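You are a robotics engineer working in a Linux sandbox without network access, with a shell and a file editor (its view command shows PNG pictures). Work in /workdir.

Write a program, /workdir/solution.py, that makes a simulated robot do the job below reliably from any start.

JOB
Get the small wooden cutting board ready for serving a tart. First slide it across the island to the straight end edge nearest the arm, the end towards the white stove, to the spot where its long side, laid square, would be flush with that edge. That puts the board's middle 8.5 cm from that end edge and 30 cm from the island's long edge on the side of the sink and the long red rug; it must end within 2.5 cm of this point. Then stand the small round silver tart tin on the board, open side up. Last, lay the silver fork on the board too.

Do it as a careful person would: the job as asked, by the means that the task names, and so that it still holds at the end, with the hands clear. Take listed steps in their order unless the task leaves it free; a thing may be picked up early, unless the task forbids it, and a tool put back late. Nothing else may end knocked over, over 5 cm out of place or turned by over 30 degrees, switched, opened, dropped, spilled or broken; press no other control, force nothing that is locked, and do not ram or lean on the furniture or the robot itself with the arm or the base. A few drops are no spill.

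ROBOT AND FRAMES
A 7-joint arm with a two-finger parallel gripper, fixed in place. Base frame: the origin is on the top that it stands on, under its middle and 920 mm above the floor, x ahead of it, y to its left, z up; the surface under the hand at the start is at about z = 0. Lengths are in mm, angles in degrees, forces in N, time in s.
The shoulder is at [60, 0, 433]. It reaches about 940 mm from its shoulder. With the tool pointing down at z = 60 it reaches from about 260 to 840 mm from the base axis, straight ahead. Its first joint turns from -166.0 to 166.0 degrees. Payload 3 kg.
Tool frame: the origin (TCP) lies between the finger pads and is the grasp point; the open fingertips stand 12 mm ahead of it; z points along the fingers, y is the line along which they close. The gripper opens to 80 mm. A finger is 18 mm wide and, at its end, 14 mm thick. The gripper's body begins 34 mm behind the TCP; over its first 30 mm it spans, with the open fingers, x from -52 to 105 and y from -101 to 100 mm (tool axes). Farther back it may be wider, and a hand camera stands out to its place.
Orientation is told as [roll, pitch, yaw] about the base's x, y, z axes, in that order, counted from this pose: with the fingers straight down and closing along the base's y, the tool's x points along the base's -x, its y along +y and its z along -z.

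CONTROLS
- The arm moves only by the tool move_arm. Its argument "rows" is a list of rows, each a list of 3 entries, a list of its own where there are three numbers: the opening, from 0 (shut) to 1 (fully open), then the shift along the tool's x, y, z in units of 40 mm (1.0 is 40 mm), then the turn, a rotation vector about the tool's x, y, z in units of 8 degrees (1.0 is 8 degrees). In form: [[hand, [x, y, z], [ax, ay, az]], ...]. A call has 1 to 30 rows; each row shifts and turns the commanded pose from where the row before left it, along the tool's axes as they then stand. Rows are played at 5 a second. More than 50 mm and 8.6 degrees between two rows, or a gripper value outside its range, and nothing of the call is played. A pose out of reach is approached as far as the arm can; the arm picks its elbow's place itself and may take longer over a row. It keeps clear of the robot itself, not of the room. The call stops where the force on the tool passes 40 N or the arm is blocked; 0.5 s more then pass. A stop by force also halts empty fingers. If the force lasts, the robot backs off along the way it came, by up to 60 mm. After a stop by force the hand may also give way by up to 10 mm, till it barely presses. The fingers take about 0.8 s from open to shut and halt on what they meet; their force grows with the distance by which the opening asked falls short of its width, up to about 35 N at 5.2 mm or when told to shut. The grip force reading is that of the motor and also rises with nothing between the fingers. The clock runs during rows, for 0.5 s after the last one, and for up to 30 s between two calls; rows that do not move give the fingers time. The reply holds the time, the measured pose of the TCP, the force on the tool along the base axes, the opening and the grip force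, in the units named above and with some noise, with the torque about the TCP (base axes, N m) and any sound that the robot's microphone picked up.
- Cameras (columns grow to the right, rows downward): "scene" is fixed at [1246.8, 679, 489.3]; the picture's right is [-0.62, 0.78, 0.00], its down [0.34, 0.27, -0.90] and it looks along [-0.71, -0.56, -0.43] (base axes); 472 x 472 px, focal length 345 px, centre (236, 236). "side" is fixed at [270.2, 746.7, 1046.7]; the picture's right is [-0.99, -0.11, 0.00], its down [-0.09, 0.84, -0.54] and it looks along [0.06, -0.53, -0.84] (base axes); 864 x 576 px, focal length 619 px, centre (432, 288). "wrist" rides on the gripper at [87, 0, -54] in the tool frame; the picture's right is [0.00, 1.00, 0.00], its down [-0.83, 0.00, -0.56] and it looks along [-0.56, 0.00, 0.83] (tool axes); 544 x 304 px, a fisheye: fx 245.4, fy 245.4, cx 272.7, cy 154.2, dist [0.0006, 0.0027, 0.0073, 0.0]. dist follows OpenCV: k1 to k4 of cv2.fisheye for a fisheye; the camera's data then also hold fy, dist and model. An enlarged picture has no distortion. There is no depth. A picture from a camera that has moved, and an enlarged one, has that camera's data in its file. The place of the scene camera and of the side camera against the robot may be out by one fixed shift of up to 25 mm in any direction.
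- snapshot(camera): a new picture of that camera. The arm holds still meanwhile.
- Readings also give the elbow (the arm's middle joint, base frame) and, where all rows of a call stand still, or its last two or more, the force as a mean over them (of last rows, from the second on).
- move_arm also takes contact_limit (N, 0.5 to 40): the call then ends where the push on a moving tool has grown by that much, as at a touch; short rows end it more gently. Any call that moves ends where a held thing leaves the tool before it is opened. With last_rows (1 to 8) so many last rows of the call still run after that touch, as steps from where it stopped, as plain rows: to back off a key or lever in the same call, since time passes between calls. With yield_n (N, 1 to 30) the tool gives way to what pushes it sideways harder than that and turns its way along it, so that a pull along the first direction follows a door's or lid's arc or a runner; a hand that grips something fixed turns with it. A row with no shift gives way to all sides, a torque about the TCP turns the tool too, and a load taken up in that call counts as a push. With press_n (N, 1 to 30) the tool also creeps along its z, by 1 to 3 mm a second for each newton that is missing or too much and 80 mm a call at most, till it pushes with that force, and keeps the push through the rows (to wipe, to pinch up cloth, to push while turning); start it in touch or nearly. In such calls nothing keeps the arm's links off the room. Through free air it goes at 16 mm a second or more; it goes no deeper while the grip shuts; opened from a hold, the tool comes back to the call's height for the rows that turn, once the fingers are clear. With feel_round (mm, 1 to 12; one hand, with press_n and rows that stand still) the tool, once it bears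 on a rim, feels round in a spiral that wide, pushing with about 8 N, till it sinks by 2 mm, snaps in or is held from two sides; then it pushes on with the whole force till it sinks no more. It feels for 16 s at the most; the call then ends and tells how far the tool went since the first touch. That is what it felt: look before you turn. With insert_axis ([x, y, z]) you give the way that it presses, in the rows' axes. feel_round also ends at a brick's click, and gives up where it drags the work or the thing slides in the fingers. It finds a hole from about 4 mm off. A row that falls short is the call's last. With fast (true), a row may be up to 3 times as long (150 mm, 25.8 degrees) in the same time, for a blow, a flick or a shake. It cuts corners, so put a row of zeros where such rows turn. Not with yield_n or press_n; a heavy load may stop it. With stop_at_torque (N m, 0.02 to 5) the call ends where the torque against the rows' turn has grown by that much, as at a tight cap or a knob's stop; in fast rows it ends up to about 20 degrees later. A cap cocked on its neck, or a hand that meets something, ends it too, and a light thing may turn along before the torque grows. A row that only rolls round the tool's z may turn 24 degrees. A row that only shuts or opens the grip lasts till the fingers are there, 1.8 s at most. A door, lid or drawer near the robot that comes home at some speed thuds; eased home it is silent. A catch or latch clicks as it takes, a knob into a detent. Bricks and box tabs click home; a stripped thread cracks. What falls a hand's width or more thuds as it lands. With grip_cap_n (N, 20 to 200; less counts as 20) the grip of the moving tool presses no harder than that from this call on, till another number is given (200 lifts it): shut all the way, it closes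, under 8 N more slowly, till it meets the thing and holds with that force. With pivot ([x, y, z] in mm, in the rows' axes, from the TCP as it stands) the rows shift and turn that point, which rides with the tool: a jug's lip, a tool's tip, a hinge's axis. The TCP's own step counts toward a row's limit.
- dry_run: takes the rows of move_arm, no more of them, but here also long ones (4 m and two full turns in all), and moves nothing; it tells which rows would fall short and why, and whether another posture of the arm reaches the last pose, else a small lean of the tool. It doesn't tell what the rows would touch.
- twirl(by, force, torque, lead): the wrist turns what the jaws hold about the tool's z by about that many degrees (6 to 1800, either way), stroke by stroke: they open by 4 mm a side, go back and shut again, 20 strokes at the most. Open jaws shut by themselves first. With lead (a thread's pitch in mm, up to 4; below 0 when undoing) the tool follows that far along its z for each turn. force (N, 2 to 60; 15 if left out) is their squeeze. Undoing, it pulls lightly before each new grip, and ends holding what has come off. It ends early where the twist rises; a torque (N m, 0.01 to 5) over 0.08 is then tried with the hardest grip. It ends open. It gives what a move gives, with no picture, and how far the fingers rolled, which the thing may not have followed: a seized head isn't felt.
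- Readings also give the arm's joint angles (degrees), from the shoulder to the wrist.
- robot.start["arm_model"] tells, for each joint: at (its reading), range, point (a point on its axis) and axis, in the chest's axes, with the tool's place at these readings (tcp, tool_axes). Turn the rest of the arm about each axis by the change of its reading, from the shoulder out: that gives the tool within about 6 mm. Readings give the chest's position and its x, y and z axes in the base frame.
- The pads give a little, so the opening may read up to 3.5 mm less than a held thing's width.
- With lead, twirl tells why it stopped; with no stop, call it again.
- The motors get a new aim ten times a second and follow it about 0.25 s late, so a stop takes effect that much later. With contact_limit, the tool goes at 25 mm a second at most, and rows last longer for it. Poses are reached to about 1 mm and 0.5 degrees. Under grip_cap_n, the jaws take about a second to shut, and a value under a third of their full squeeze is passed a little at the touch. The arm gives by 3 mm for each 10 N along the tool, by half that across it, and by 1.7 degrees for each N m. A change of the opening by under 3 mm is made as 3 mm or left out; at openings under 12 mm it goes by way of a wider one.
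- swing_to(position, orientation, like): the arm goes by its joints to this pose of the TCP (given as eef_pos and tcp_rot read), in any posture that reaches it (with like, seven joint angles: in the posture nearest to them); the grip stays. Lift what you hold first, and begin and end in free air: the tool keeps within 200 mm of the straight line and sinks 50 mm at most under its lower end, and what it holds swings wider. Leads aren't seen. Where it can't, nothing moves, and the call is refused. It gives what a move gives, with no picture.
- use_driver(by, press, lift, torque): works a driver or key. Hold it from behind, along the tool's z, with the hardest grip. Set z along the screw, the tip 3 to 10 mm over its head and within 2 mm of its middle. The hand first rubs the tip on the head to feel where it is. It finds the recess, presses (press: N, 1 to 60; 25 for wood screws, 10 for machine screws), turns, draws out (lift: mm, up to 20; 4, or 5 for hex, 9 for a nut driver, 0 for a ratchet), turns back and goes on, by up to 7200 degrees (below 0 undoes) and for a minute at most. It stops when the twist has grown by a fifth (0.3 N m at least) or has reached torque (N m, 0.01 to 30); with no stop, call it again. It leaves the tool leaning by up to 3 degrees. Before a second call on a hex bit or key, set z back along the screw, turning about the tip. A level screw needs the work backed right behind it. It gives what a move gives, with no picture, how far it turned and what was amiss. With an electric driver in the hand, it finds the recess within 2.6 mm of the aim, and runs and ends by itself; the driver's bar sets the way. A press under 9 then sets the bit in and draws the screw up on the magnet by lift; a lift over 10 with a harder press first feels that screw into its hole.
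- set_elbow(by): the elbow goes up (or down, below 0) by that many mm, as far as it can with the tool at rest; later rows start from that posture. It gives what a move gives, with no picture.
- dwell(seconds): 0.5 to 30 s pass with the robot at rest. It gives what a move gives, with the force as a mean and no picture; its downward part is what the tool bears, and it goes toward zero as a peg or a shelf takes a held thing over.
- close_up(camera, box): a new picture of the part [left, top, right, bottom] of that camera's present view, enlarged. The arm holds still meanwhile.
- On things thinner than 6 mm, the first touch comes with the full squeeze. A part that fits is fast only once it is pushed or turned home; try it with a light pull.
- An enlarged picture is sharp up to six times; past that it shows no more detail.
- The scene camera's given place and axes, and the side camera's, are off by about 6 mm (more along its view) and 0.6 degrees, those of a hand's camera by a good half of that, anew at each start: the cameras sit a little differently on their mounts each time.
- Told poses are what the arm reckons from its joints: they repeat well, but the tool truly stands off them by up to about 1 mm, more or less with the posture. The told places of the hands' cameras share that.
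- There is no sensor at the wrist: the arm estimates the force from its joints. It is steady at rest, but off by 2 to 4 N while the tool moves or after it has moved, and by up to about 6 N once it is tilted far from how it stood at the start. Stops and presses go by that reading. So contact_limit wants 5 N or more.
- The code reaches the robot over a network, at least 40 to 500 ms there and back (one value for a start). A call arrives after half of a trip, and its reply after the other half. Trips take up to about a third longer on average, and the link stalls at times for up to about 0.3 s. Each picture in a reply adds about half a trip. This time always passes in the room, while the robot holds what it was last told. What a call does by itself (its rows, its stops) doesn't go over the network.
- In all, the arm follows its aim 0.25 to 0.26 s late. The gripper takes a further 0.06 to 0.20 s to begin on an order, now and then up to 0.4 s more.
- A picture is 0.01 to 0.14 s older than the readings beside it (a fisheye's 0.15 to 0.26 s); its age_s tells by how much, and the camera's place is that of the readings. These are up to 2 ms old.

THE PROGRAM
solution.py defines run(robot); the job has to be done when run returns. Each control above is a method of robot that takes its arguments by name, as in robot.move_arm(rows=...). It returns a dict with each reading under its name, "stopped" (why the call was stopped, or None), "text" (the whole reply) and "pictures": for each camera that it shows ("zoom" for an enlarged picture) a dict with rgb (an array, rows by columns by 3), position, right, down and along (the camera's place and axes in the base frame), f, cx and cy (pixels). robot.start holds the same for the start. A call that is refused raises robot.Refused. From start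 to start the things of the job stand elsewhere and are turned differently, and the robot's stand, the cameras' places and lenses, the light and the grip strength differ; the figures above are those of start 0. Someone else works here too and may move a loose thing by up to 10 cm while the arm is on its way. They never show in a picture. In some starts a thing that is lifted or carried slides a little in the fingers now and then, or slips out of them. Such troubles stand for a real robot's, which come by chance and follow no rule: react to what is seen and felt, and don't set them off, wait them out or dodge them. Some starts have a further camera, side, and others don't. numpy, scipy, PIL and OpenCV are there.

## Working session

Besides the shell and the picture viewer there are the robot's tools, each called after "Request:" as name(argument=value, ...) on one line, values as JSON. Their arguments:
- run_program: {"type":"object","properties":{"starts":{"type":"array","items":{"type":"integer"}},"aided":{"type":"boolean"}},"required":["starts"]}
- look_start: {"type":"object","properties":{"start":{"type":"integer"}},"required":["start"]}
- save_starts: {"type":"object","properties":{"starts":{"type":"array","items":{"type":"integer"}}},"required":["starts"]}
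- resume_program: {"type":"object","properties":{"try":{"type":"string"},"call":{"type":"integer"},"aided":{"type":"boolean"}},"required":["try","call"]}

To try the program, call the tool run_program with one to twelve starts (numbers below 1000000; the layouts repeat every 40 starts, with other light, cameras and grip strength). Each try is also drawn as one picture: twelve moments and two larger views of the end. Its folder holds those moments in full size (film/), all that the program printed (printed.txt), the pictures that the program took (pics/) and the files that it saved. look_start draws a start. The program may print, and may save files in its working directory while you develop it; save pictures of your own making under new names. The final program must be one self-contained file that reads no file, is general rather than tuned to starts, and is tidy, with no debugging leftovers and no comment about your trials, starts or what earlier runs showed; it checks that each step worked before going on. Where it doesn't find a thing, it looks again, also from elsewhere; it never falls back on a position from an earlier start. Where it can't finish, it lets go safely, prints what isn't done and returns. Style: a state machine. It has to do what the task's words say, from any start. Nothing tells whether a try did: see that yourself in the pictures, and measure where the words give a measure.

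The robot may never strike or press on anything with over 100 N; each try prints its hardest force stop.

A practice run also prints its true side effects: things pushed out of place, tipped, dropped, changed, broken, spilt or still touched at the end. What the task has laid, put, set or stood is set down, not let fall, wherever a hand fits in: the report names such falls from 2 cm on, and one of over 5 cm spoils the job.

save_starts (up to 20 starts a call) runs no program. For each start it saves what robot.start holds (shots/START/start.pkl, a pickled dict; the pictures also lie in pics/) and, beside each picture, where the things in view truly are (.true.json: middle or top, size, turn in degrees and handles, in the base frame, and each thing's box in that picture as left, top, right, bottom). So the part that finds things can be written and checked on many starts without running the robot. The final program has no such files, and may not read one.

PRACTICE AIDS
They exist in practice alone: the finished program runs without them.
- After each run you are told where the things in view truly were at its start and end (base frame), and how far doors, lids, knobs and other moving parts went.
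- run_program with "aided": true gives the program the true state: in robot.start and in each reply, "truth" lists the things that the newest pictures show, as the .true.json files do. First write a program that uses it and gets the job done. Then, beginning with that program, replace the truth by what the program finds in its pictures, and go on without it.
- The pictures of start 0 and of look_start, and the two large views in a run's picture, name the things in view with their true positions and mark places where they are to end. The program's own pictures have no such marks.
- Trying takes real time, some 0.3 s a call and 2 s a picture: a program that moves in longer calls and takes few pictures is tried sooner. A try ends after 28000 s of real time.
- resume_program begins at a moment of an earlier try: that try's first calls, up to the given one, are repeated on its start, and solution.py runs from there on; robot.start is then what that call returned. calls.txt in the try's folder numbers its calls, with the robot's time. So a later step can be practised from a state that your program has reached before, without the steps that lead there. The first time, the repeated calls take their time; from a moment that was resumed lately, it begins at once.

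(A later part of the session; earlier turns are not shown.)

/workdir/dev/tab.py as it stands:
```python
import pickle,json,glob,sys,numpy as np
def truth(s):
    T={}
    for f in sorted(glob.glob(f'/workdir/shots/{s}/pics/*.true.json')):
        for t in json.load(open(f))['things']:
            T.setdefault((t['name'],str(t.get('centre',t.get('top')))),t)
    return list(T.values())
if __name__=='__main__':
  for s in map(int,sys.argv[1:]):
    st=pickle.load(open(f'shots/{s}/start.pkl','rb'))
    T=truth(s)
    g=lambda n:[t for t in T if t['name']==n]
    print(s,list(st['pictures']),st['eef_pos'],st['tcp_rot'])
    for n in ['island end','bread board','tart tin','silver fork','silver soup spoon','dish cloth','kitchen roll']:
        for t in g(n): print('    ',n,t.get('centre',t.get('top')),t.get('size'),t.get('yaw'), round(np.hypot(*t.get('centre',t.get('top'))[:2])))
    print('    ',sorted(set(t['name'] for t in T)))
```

View /workdir/dev/m_side.png

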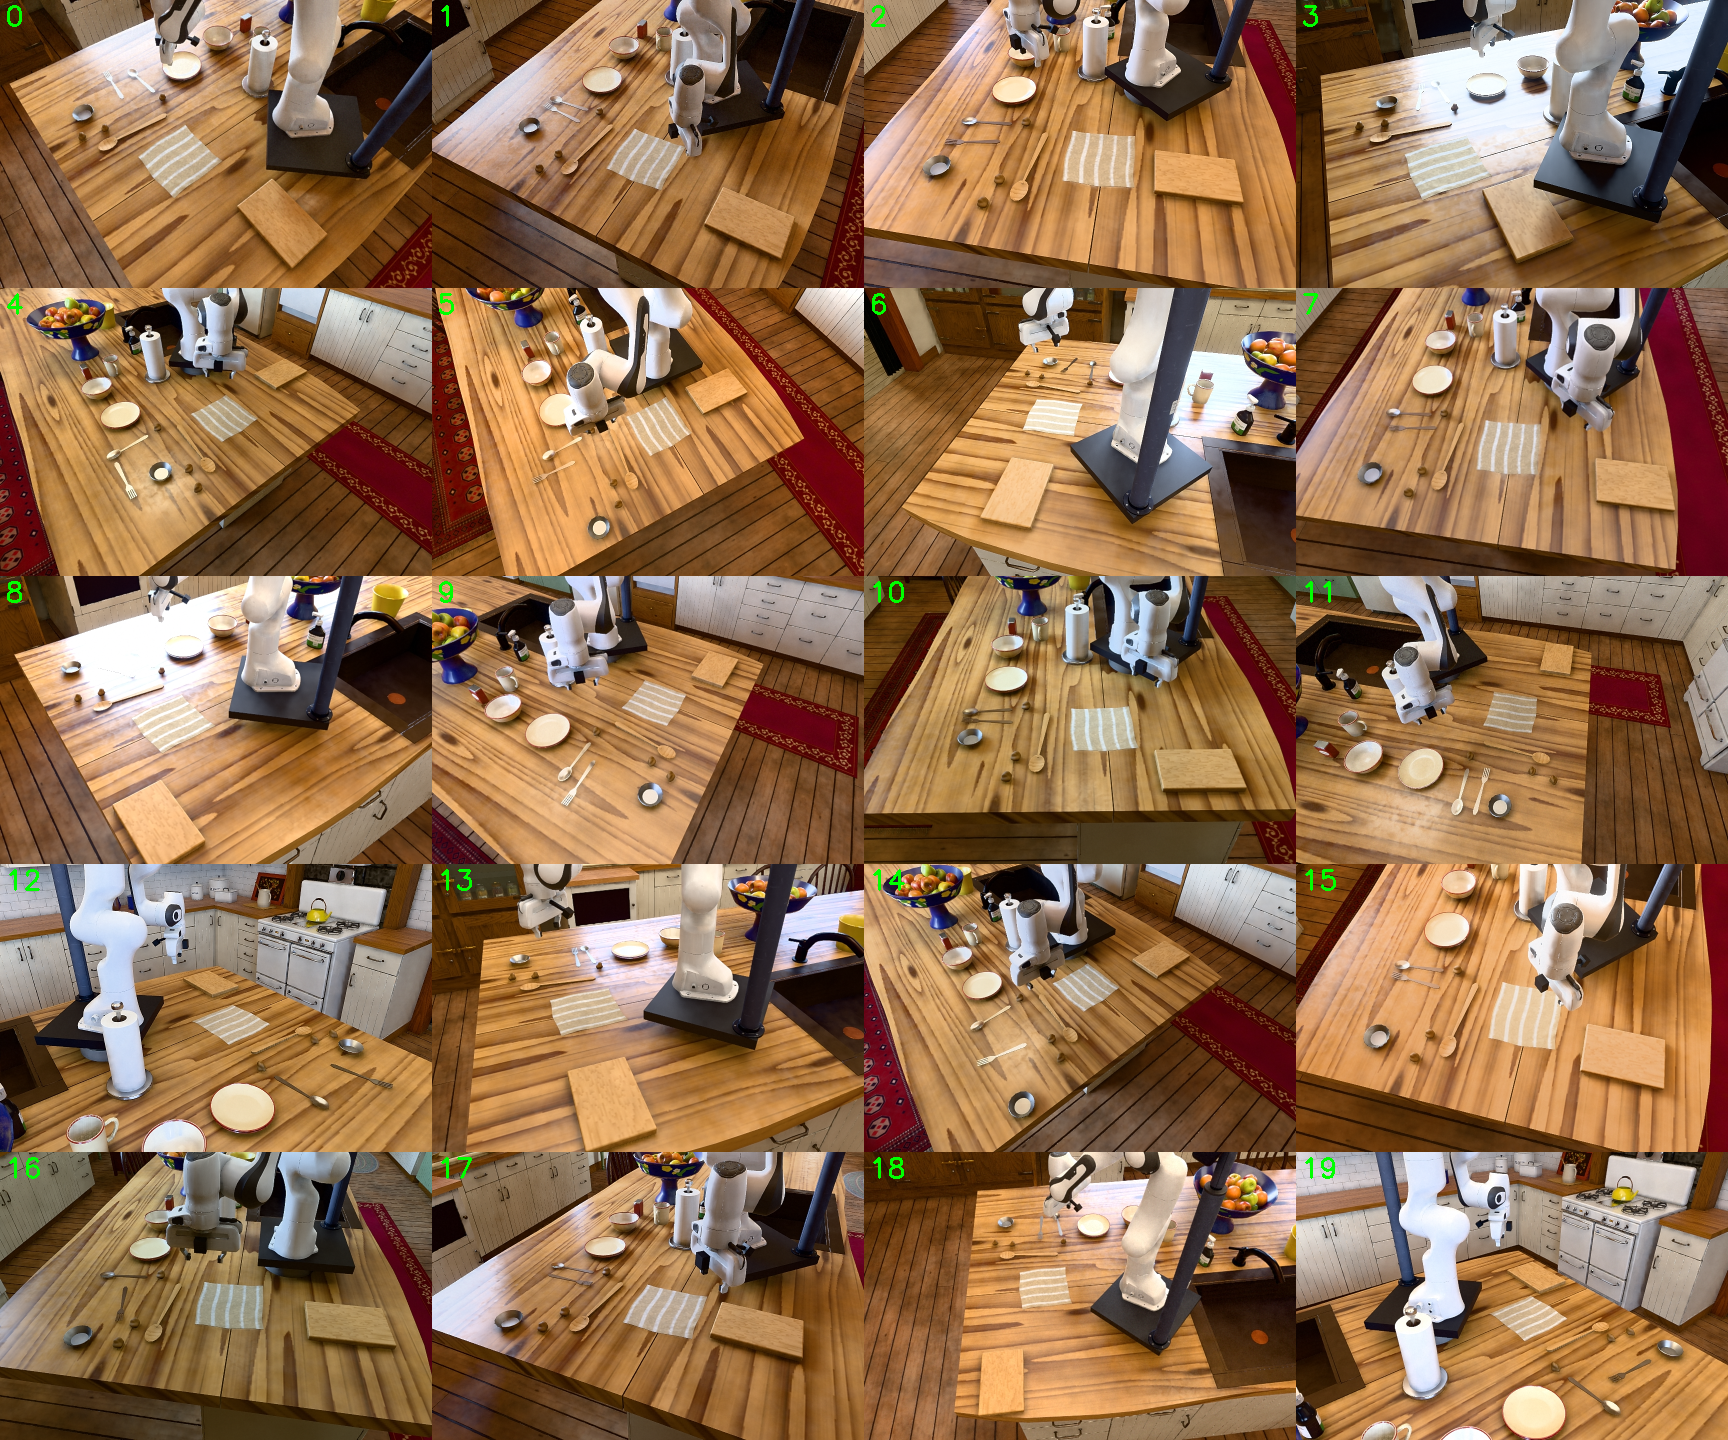

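View /workdir/dev/m_scene.png

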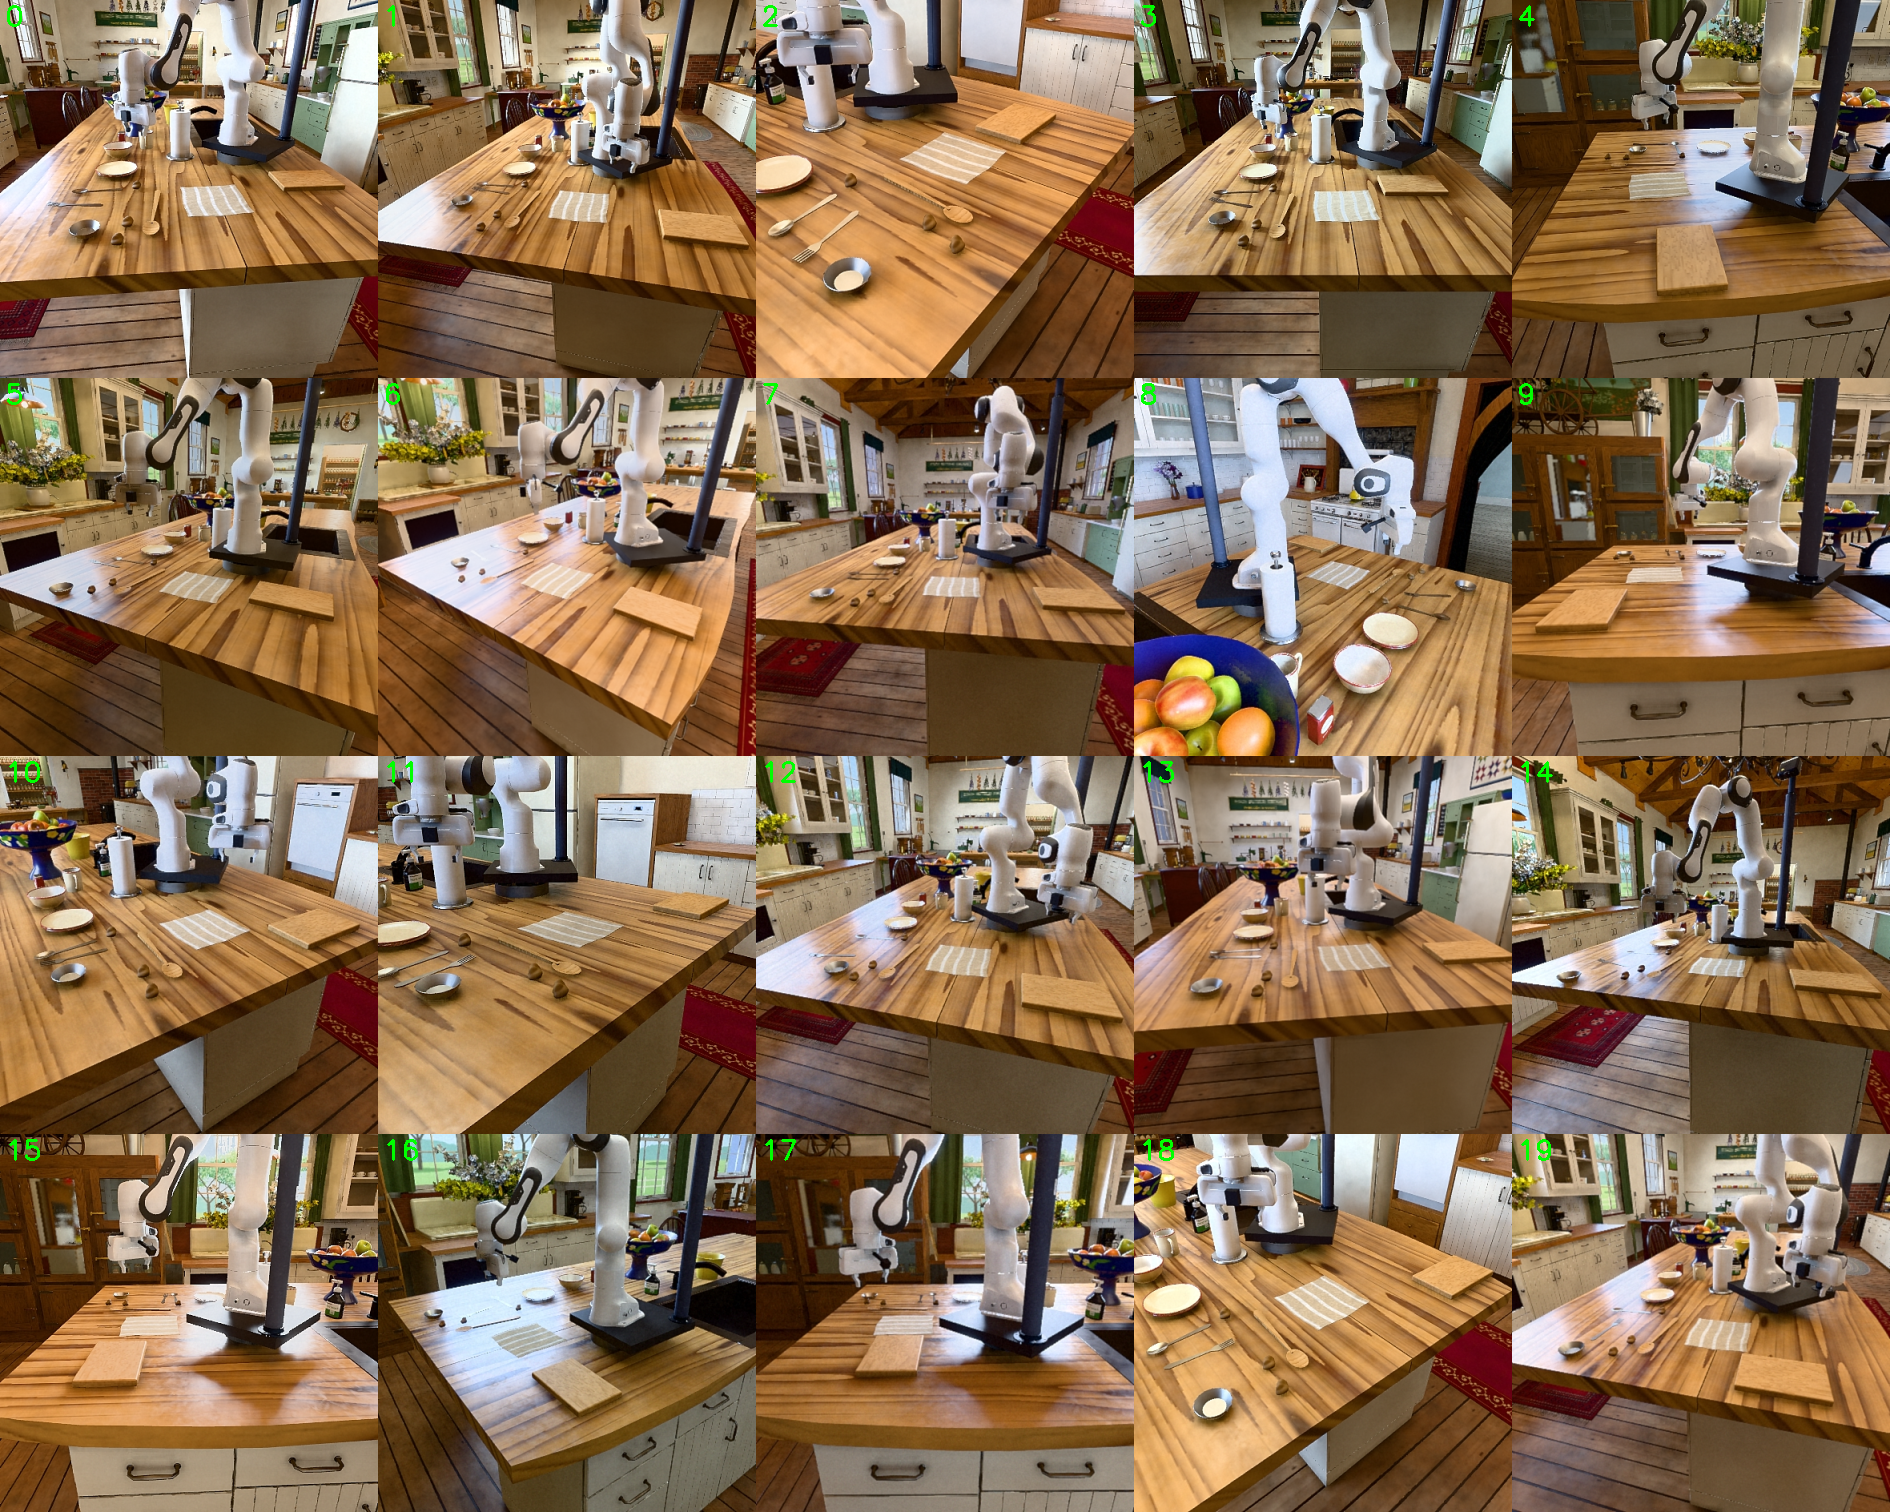

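View /workdir/dev/m_wrist.png

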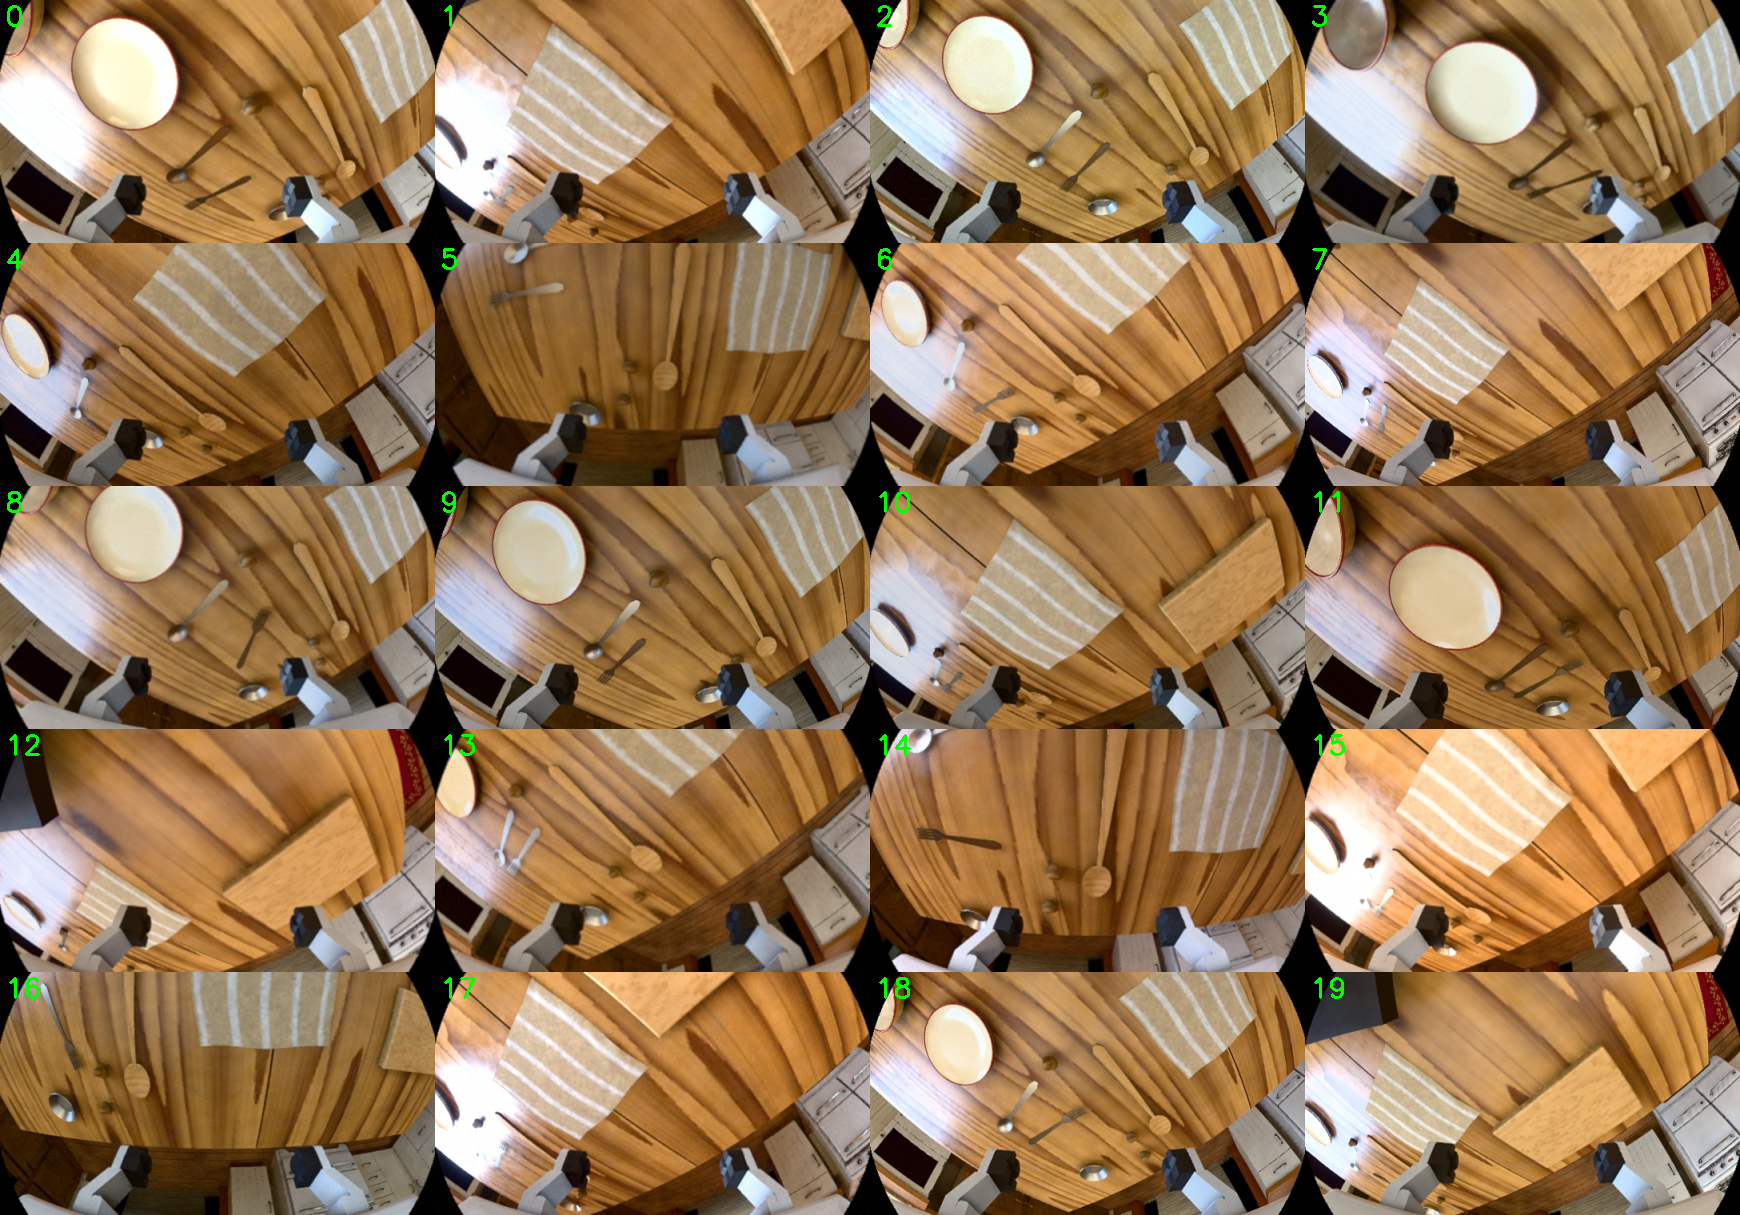

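```bash
cd /workdir; cat > dev/rect0.py <<'E'
import pickle,cv2,numpy as np,sys
sys.path.insert(0,'dev')
from tab import truth
def proj(c,P):
    d=P-np.array(c['position']); x=d@np.array(c['right']); y=d@np.array(c['down']); z=d@np.array(c['along'])
    return (c['cx']+c['f']*x/z).astype('f4'),(c['cy']+c['f']*y/z).astype('f4')
ims=[]
for s in [5,7,10,15,2,18]:
    st=pickle.load(open(f'shots/{s}/start.pkl','rb')); T=truth(s)
    I=[t for t in T if t['name']=='island end'][0]; a=np.radians(I['yaw'])
    u=np.array([np.cos(a),np.sin(a),0]); v=np.array([-np.sin(a),np.cos(a),0]); o=np.array(I['top'])
    U,V=np.meshgrid(np.arange(-800,800,2.5),np.arange(600,-900,-2.5))
    P=o+U[...,None]*u+V[...,None]*v
    c=st['pictures']['side']; x,y=proj(c,P)
    im=cv2.remap(c['rgb'][:,:,::-1],x,y,1)
    px=lambda a,b:(int((a+800)/2.5),int((600-b)/2.5))
    cv2.circle(im,px(-280.7,393.9),3,(0,255,0),-1); cv2.circle(im,px(-280.7,393.9),120,(0,255,0),1)
    cv2.line(im,px(-800,479),px(800,479),(0,255,0),1)
    cv2.circle(im,px(-o@u,-o@v),4,(255,255,0),-1)
    ims.append(im)
cv2.imwrite('dev/o.png',np.vstack([np.hstack(ims[:3]),np.hstack(ims[3:])]))
for s in range(20):
    T=truth(s);I=[t for t in T if t['name']=='island end'][0]; a=np.radians(I['yaw'])
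    u=np.array([np.cos(a),np.sin(a),0]); v=np.array([-np.sin(a),np.cos(a),0]); o=np.array(I['top'])
    f=lambda p:(round((np.array(p)-o)@u),round((np.array(p)-o)@v))
    g=lambda n:f([t for t in T if t['name']==n][0]['centre'])
    goal=o-280.7*u+393.9*v
    print(s,'base',f([0,0,0]),'board',g('bread board'),'tin',g('tart tin'),'fork',g('silver fork'),'goal',goal.round(),np.hypot(*goal[:2]).round())
T=truth(3);I=[t for t in T if t['name']=='island end'][0]; a=np.radians(I['yaw'])
u=np.array([np.cos(a),np.sin(a),0]); v=np.array([-np.sin(a),np.cos(a),0]); o=np.array(I['top'])
for t in T:
    if 'centre' in t: print(t['name'],f(t['centre']),t.get('size'))
E
python3 dev/rect0.py
```

```text
0 base (-210, -340) board (-414, -16) tin (421, 298) fork (495, 119) goal [469. 569.   0.] 737.0
1 base (-110, -290) board (-439, 194) tin (491, 203) fork (429, 70) goal [363. 604.   0.] 705.0
2 base (-160, -290) board (-307, 147) tin (514, 250) fork (452, 114) goal [398. 569.   0.] 694.0
3 base (-210, -340) board (-296, -41) tin (424, 234) fork (436, 101) goal [469. 569.   0.] 737.0
4 base (-161, -340) board (-474, 36) tin (394, 213) fork (518, 151) goal [434. 604.   0.] 744.0
5 base (-110, -190) board (-344, 79) tin (424, 400) fork (509, 97) goal [584. 171.   0.] 608.0
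6 base (-210, -291) board (-421, 110) tin (458, 262) fork (467, 146) goal [434. 534.   0.] 688.0
7 base (-210, -291) board (-454, 212) tin (478, 303) fork (399, 79) goal [434. 534.   0.] 688.0
8 base (-110, -290) board (-359, 366) tin (525, 305) fork (412, 152) goal [363. 604.   0.] 705.0
9 base (-210, -340) board (-375, 269) tin (419, 327) fork (498, 82) goal [469. 569.   0.] 737.0
10 base (-161, -340) board (-298, 330) tin (471, 174) fork (429, 70) goal [434. 604.   0.] 744.0
11 base (-210, -340) board (-448, 284) tin (469, 172) fork (422, 84) goal [469. 569.   0.] 737.0
12 base (-161, -340) board (-362, 273) tin (412, 322) fork (511, 220) goal [434. 604.   0.] 744.0
13 base (-160, -290) board (-430, 141) tin (465, 315) fork (430, 71) goal [398. 569.   0.] 694.0
14 base (-110, -190) board (-428, 207) tin (521, 418) fork (483, 199) goal [584. 171.   0.] 608.0
15 base (-110, -290) board (-339, 190) tin (466, 316) fork (429, 70) goal [363. 604.   0.] 705.0
16 base (-210, -190) board (-387, 160) tin (452, 349) fork (384, 165) goal [584.  71.   0.] 588.0
17 base (-160, -290) board (-295, 108) tin (438, 368) fork (404, 82) goal [398. 569.   0.] 694.0
18 base (-161, -340) board (-462, 299) tin (468, 300) fork (421, 109) goal [434. 604.   0.] 744.0
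19 base (-160, -240) board (-235, 342) tin (467, 377) fork (445, 194) goal [363. 534.   0.] 646.0
bread board (-296, -41) [260.0, 170.0, 22.0]
tart tin (424, 234) [84.0, 84.0, 24.0]
silver fork (436, 101) [190.0, 24.0, 9.0]
cake plate (392, -180) [175.0, 177.0, 20.0]
cake plate (392, -180) [175.0, 177.0, 20.0]
walnut (292, -6) [38.0, 31.0, 30.0]
knob (90, -380) [31.0, 33.0, 25.0]
kitchen roll (90, -380) [99.0, 99.0, 225.0]
silver soup spoon (440, 10) [190.0, 40.0, 7.0]
soup bowl (412, -409) [144.0, 146.0, 61.0]
kitchen roll stand (90, -380) [148.0, 148.0, 275.0]
wooden spoon (220, 180) [300.0, 52.0, 8.0]
stoneware mug (270, -542) [113.0, 81.0, 92.0]
```

View /workdir/dev/o.png

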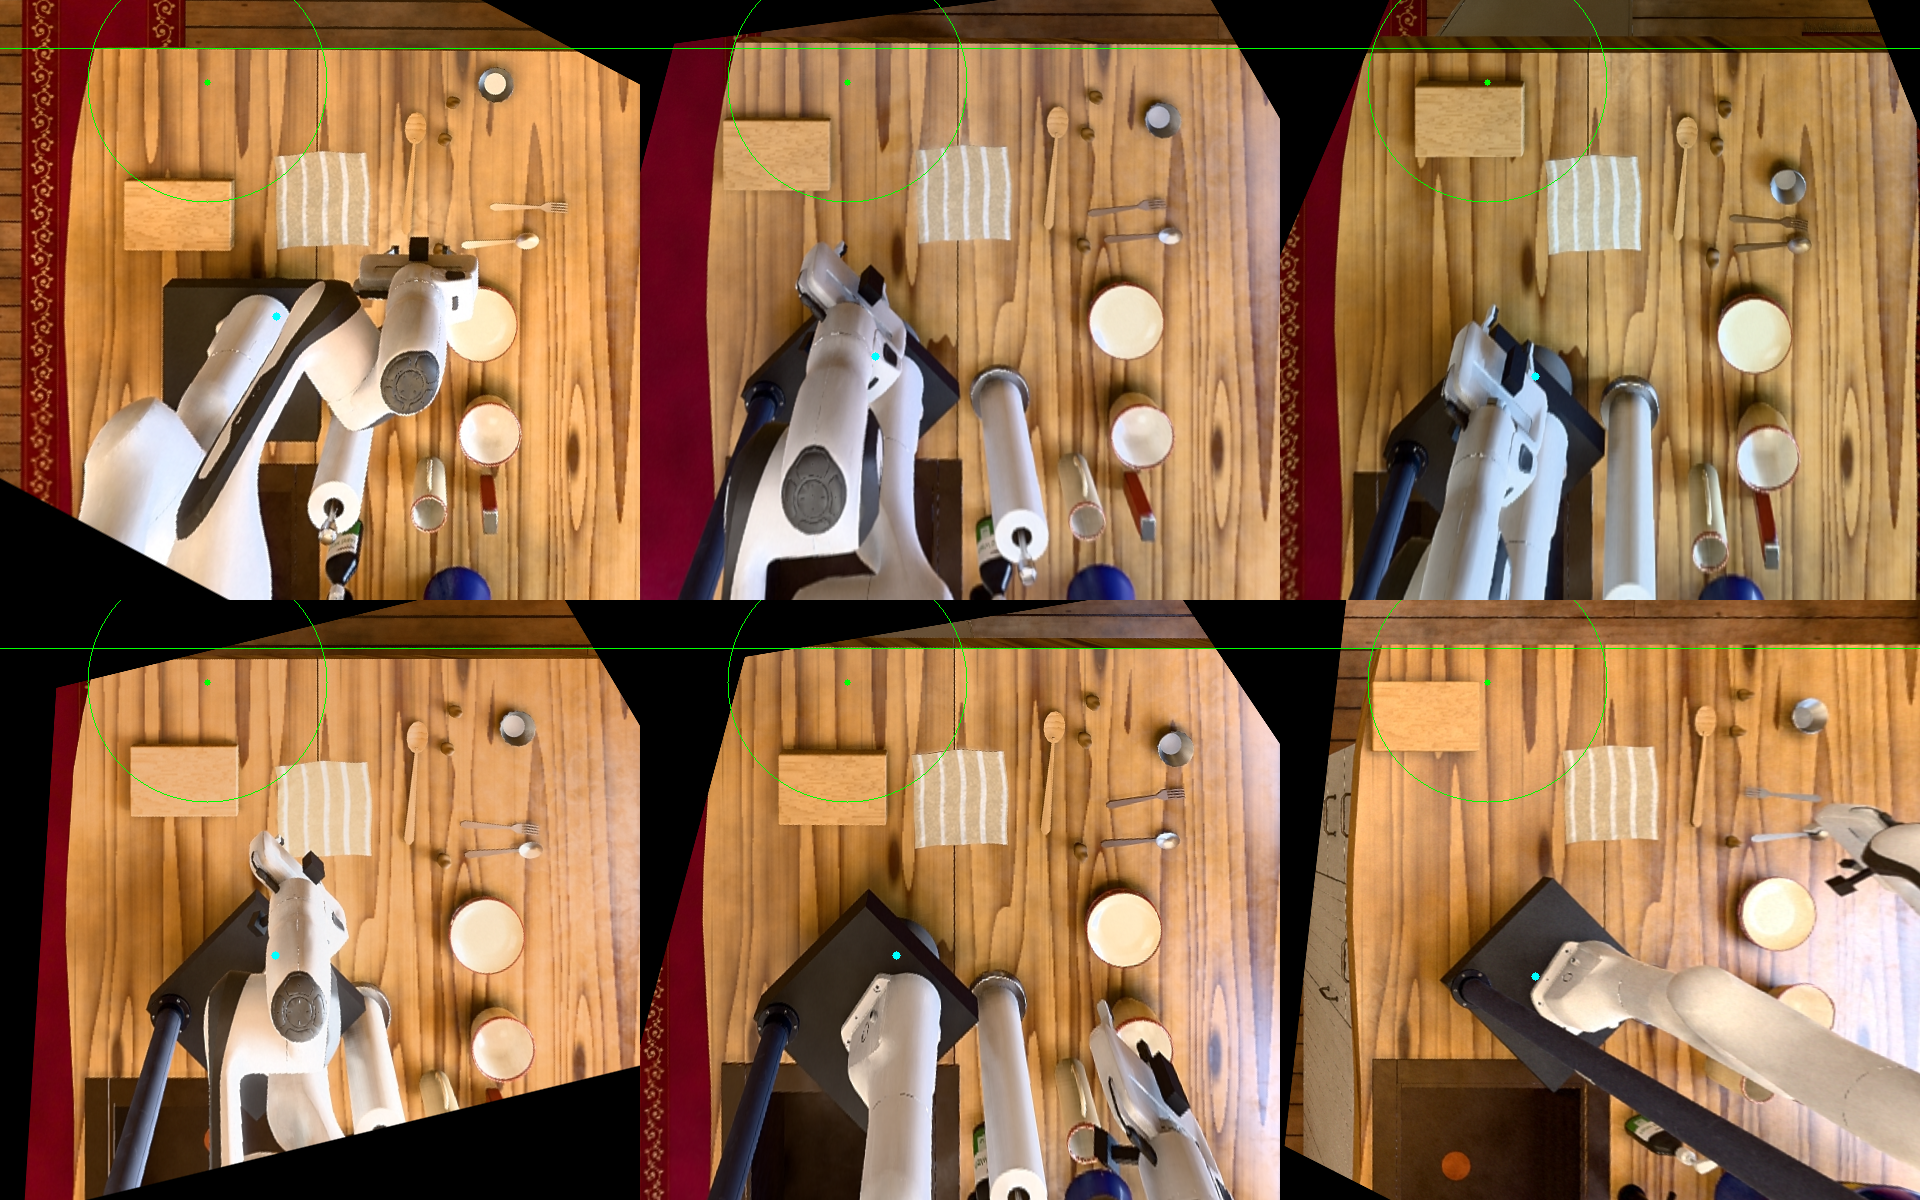

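```bash
cd /workdir; cat > dev/lib0.py <<'E'
import numpy as np, cv2, pickle, time
from scipy.spatial.transform import Rotation as Rot
DOWN=np.diag([-1.,1.,-1.])
def rot(ax,deg): return Rot.from_euler(ax,deg,degrees=True).as_matrix()
def polar(r,az,z): return np.array([r*np.cos(np.radians(az)),r*np.sin(np.radians(az)),z])
class Arm:
    def __init__(s,robot): s.r=robot; s.last=robot.start; s.hand=1.0; s.log=[]
    def pose(s): return np.array(s.last['eef_pos'],float), Rot.from_euler('xyz',s.last['tcp_rot'],degrees=True).as_matrix()@DOWN
    def rows(s,way,step=45,turn=8):
        p,R=s.pose(); out=[]
        for q,Q in way:
            q=np.array(q,float); w=Rot.from_matrix(R.T@Q).as_rotvec()
            n=max(1,int(np.ceil(max(np.linalg.norm(q-p)/step,np.degrees(np.linalg.norm(w))/turn))))
            d=(q-p)/n
            for i in range(n):
                out.append([s.hand,(R.T@d/40).tolist(),(np.degrees(w)/n/8).tolist()]); R=R@Rot.from_rotvec(w/n).as_matrix()
            p=q
        return out
    def go(s,way,step=45,turn=8,**k):
        rows=s.rows(way,step,turn)
        for i in range(0,len(rows),30):
            s.last=s.r.move_arm(rows=rows[i:i+30],**k)
            if s.last['stopped']: break
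        return s.last
    def grip(s,mm,**k):
        s.hand=mm/80; s.last=s.r.move_arm(rows=[[s.hand,[0,0,0],[0,0,0]]]*2,**k); return s.last
    def snap(s,tag,cam='wrist'):
        x=s.r.snapshot(camera=cam); s.log.append((tag,x)); return x
    def zoom(s,tag,box,cam='wrist'):
        x=s.r.close_up(camera=cam,box=box); s.log.append((tag,x)); return x
    def save(s): pickle.dump(s.log,open('log.pkl','wb'))
def thing(x,n): return [t for t in x['truth'] if t['name']==n][0]
E
cat dev/lib0.py > solution.py; cat >> solution.py <<'E'
def run(robot):
    a=Arm(robot); a.log.append(('start',robot.start))
    p,R=a.pose()
    x=a.go([([p[0],p[1],400],R)]); print(x['text'],list(x.get('pictures',{})),list(x))
    for az in (-45,-5,35,75):
        x=a.go([(polar(450,az,400),rot('z',az)@rot('y',12)@DOWN)]); print(x['text'],list(x.get('pictures',{})))
        t=time.time(); x=a.snap(f'sv{az}'); print(time.time()-t,x['text'])
    for box in ([0,0,544,304],[136,0,408,304],[200,100,300,200]):
        x=a.zoom('z',box); print(x['text'],{k:(v if k!='rgb' else v.shape) for k,v in x['pictures']['zoom'].items()})
    for r in (820,860,900):
      for R in (DOWN,rot('y',-15)@DOWN):
        x=robot.dry_run(rows=a.rows([([r,0,10],R)],400,80)); print(r,x)
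    a.save()
E
```

```text
(no output)
```

Request:
run_program(starts=[0], aided=true)

```text
start 0: the program ran to its end; ended at 15 s after 18 calls; force stops 0; side effects: none; picture: runs/003_start0/film.png
truly, at the start (base frame, mm): bread board middle [85.0, 374.0, 11.0], turned -45.0 degrees; island end top [389.0, 92.0, 0.0], turned -45.0 degrees; tart tin middle [897.0, 5.0, 12.0], turned 81.0 degrees; silver fork middle [823.0, -174.0, 5.0], turned -50.0 degrees; walnut middle [591.0, -119.0, 13.0], turned -58.0 degrees; cake plate middle [539.0, -313.0, 17.0], turned -45.0 degrees; cake plate middle [539.0, -312.0, 10.0], turned -45.0 degrees; silver soup spoon middle [707.0, -212.0, 4.0], turned -40.0 degrees; wooden spoon middle [672.0, 64.0, 4.0], turned 40.0 degrees; knob middle [184.0, -240.0, 275.0], turned -45.0 degrees; kitchen roll middle [184.0, -240.0, 125.0], turned -45.0 degrees; soup bowl middle [391.0, -489.0, 31.0], turned -48.0 degrees; walnut middle [789.0, 65.0, 13.0], turned -52.0 degrees; kitchen roll stand middle [184.0, -240.0, 138.0], turned -45.0 degrees; dish cloth middle [469.0, 170.0, 1.0], its own corners [[304.0, 161.0, 1.0], [472.0, 8.0, 1.0], [627.0, 177.0, 1.0], [459.0, 330.0, 1.0]], 100% lying open
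truly, at the end (base frame, mm): bread board middle [85.0, 374.0, 11.0], turned -45.0 degrees; island end top [389.0, 92.0, 0.0], turned -45.0 degrees; tart tin middle [897.0, 5.0, 12.0], turned 81.0 degrees; silver fork middle [823.0, -174.0, 5.0], turned -50.0 degrees
.0, 84.0, 24.0], 'yaw': 81.0, 'tilt': 0, 'foot_top_z': [0.0, 24.0]}, {'name': 'silver fork', 'centre': [823.0, -174.0, 5.0], 'size': [190.0, 24.0, 9.0], 'yaw': -50.0, 'tilt': 0, 'foot_top_z': [0.0, 9.0]}], 'pictures': {}}
860 {'stopped': None, 'text': 'every row is in reach', 'every row is in reach': '', 'truth': [{'name': 'bread board', 'centre': [85.0, 374.0, 11.0], 'size': [260.0, 170.0, 22.0], 'yaw': -45.0, 'tilt': 0, 'foot_top_z': [0.0, 22.0]}, {'name': 'island end', 'top': [389.0, 92.0, 0.0], 'size': [1040.0, 880.0], 'yaw': -45.0}, {'name': 'tart tin', 'centre': [897.0, 5.0, 12.0], 'size': [84.0, 84.0, 24.0], 'yaw': 81.0, 'tilt': 0, 'foot_top_z': [0.0, 24.0]}, {'name': 'silver fork', 'centre': [823.0, -174.0, 5.0], 'size': [190.0, 24.0, 9.0], 'yaw': -50.0, 'tilt': 0, 'foot_top_z': [0.0, 9.0]}], 'pictures': {}}
900 {'stopped': None, 'text': 'would fall short: row 3 (row 3: the arm is stretched; short by 75.0 mm and 6.0 degrees; no clear posture reaches the last pose from here)', 'would fall short': 'row 3 (row 3: the arm is stretched; short by 75.0 mm and 6.0 degrees; no clear posture reaches the last pose from here)', 'truth': [{'name': 'bread board', 'centre': [85.0, 374.0, 11.0], 'size': [260.0, 170.0, 22.0], 'yaw': -45.0, 'tilt': 0, 'foot_top_z': [0.0, 22.0]}, {'name': 'island end', 'top': [389.0, 92.0, 0.0], 'size': [1040.0, 880.0], 'yaw': -45.0}, {'name': 'tart tin', 'centre': [897.0, 5.0, 12.0], 'size': [84.0, 84.0, 24.0], 'yaw': 81.0, 'tilt': 0, 'foot_top_z': [0.0, 24.0]}, {'name': 'silver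 fork', 'centre': [823.0, -174.0, 5.0], 'size': [190.0, 24.0, 9.0], 'yaw': -50.0, 'tilt': 0, 'foot_top_z': [0.0, 9.0]}], 'pictures': {}}
900 {'stopped': None, 'text': 'would fall short: row 3 (row 3: the arm is stretched; short by 28.0 mm and 2.0 degrees; no clear posture reaches the last pose from here)', 'would fall short': 'row 3 (row 3: the arm is stretched; short by 28.0 mm and 2.0 degrees; no clear posture reaches the last pose from here)', 'truth': [{'name': 'bread board', 'centre': [85.0, 374.0, 11.0], 'size': [260.0, 170.0, 22.0], 'yaw': -45.0, 'tilt': 0, 'foot_top_z': [0.0, 22.0]}, {'name': 'island end', 'top': [389.0, 92.0, 0.0], 'size': [1040.0, 880.0], 'yaw': -45.0}, {'name': 'tart tin', 'centre': [897.0, 5.0, 12.0], 'size': [84.0, 84.0, 24.0], 'yaw': 81.0, 'tilt': 0, 'foot_top_z': [0.0, 24.0]}, {'name': 'silver fork', 'centre': [823.0, -174.0, 5.0], 'size': [190.0, 24.0, 9.0], 'yaw': -50.0, 'tilt': 0, 'foot_top_z': [0.0, 9.0]}], 'pictures': {}}
```

```bash
cd /workdir; ls runs/003_start0 runs/003_start0/*/; cut -c1-330 runs/003_start0/printed.txt | grep -v -E '^(chest|torque|finger|gripper|elbow|wrist_f)' | head -70; cat runs/003_start0/calls.txt | cut -c1-150
```

```text
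runs/003_start0:
calls.txt
film
film.png
log.pkl
pics
printed.txt
solution.py

runs/003_start0/film/:
00_0s.png
01_0s.png
02_7s.png
03_7s.png
04_7s.png
05_7s.png
06_13s.png
07_13s.png
08_13s.png
09_13s.png
10_15s.png
11_15s.png

runs/003_start0/pics/:
000_scene.json
000_scene.png
000_side.json
000_side.png
000_wrist.json
000_wrist.png
003_wrist.json
003_wrist.png
006_wrist.json
006_wrist.png
008_wrist.json
008_wrist.png
011_wrist.json
011_wrist.png
012_zoom.json
012_zoom.png
013_zoom.json
013_zoom.png
014_zoom.json
014_zoom.png
t: 1.6
eef_pos: [532.8, -170.3, 399.8]
tcp_rot: [0.0, -0.1, 0.0]
joint angles: [-18.3, -5.6, -1.5, 130.1, -0.2, 55.5, -19.7]
joints allow a turn about the tool's z of: [140.0, -190.0]
t: 4.3
eef_pos: [318.6, -318.3, 400.2]
tcp_rot: [-0.1, 12.1, -44.9]
joint angles: [-34.7, -15.2, -15.0, 137.4, -5.1, 69.5, -1.5]
joints allow a turn about the tool's z of: [120.0, -250.0]
1.4107091426849365 taken
t: 7.5
eef_pos: [448.8, -39.7, 399.9]
tcp_rot: [0.2, 11.9, -5.1]
joint angles: [-11.7, -18.2, 5.6, 140.9, 1.7, 69.2, -2.2]
joints allow a turn about the tool's z of: [170.0, -260.0]
1.4226789474487305 taken
t: 10.0
eef_pos: [368.4, 258.2, 399.4]
tcp_rot: [0.0, 12.2, 35.0]
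joint angles: [10.1, -18.0, 28.0, 138.6, 9.1, 70.0, -3.1]
joints allow a turn about the tool's z of: [150.0, -210.0]
1.2880098819732666 taken
t: 12.6
eef_pos: [116.4, 434.2, 398.9]
tcp_rot: [-0.2, 11.8, 75.0]
joint angles: [29.5, -15.9, 50.1, 132.6, 13.1, 70.3, -3.6]
joints allow a turn about the tool's z of: [130.0, -210.0]
1.5956392288208008 taken
0.52 times; it has an f, cx and cy of its own {'position': array([ 96.8, 362.9, 468.6]), 'right': array([-0.9662,  0.2579, -0.0032]), 'down': array([0.2371, 0.8927, 0.3832]), 'along': array([ 0.1017,  0.3695, -0.9236]), 'f': 126.8, 'cx': 271.8, 'cy': 271.8, 'age_s': 0.25, 'rgb': (544, 544, 3)}
1.36 times; it has an f, cx and cy of its own {'position': array([ 96.9, 362.9, 468.6]), 'right': array([-0.9662,  0.2579, -0.0032]), 'down': array([0.2371, 0.8927, 0.3831]), 'along': array([ 0.1018,  0.3694, -0.9237]), 'f': 334.9, 'cx': 273.5, 'cy': 277.2, 'age_s': 0.229, 'rgb': (544, 544, 3)}
5.20 times; it has an f, cx and cy of its own {'position': array([ 96.9, 362.9, 468.6]), 'right': array([-0.9662,  0.258 , -0.0033]), 'down': array([0.2371, 0.8928, 0.3831]), 'along': array([ 0.1018,  0.3693, -0.9237]), 'f': 1276.1, 'cx': 397.4, 'cy': 295.4, 'age_s': 0.242, 'rgb': (544, 544, 3)}
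820 {'stopped': None, 'text': 'every row is in reach', 'every row is in reach': '', 'truth': [{'name': 'bread board', 'centre': [85.0, 374.0, 11.0], 'size': [260.0, 170.0, 22.0], 'yaw': -45.0, 'tilt': 0, 'foot_top_z': [0.0, 22.0]}, {'name': 'island end', 'top': [389.0, 92.0, 0.0], 'size': [1040.0, 880.0], 'yaw': -45.0}, {'name':
820 {'stopped': None, 'text': 'every row is in reach', 'every row is in reach': '', 'truth': [{'name': 'bread board', 'centre': [85.0, 374.0, 11.0], 'size': [260.0, 170.0, 22.0], 'yaw': -45.0, 'tilt': 0, 'foot_top_z': [0.0, 22.0]}, {'name': 'island end', 'top': [389.0, 92.0, 0.0], 'size': [1040.0, 880.0], 'yaw': -45.0}, {'name':
860 {'stopped': None, 'text': 'would fall short: row 3 (row 3: the arm is stretched; short by 29.0 mm and 2.0 degrees; no clear posture reaches the last pose from here)', 'would fall short': 'row 3 (row 3: the arm is stretched; short by 29.0 mm and 2.0 degrees; no clear posture reaches the last pose from here)', 'truth': [{'name
860 {'stopped': None, 'text': 'every row is in reach', 'every row is in reach': '', 'truth': [{'name': 'bread board', 'centre': [85.0, 374.0, 11.0], 'size': [260.0, 170.0, 22.0], 'yaw': -45.0, 'tilt': 0, 'foot_top_z': [0.0, 22.0]}, {'name': 'island end', 'top': [389.0, 92.0, 0.0], 'size': [1040.0, 880.0], 'yaw': -45.0}, {'name':
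900 {'stopped': None, 'text': 'would fall short: row 3 (row 3: the arm is stretched; short by 75.0 mm and 6.0 degrees; no clear posture reaches the last pose from here)', 'would fall short': 'row 3 (row 3: the arm is stretched; short by 75.0 mm and 6.0 degrees; no clear posture reaches the last pose from here)', 'truth': [{'name
900 {'stopped': None, 'text': 'would fall short: row 3 (row 3: the arm is stretched; short by 28.0 mm and 2.0 degrees; no clear posture reaches the last pose from here)', 'would fall short': 'row 3 (row 3: the arm is stretched; short by 28.0 mm and 2.0 degrees; no clear posture reaches the last pose from here)', 'truth': [{'name
1 1.6 s move_arm
2 4.3 s move_arm
3 4.4 s snapshot
4 7.5 s move_arm
5 7.7 s snapshot
6 10.0 s move_arm
7 10.2 s snapshot
8 12.6 s move_arm
9 12.8 s snapshot
10 13.1 s close_up
11 13.3 s close_up
12 13.6 s close_up
13 13.9 s dry_run
14 14.1 s dry_run
15 14.3 s dry_run
16 14.5 s dry_run
17 14.6 s dry_run
18 14.8 s dry_run
```

```bash
cd /workdir; python3 - <<'E'
import cv2,numpy as np
d='runs/003_start0/pics/'
a=[cv2.imread(d+f'{n}_wrist.png') for n in ('003','006','008','011')]
b=[cv2.imread(d+f'{n}_zoom.png') for n in ('012','013','014')]
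top=np.hstack([np.vstack(a[:2]),np.vstack(a[2:]),np.zeros((608,544,3),'u1')])
cv2.imwrite('dev/o.png',np.vstack([top,np.hstack(b)]))
E
```

```text
(no output)
```

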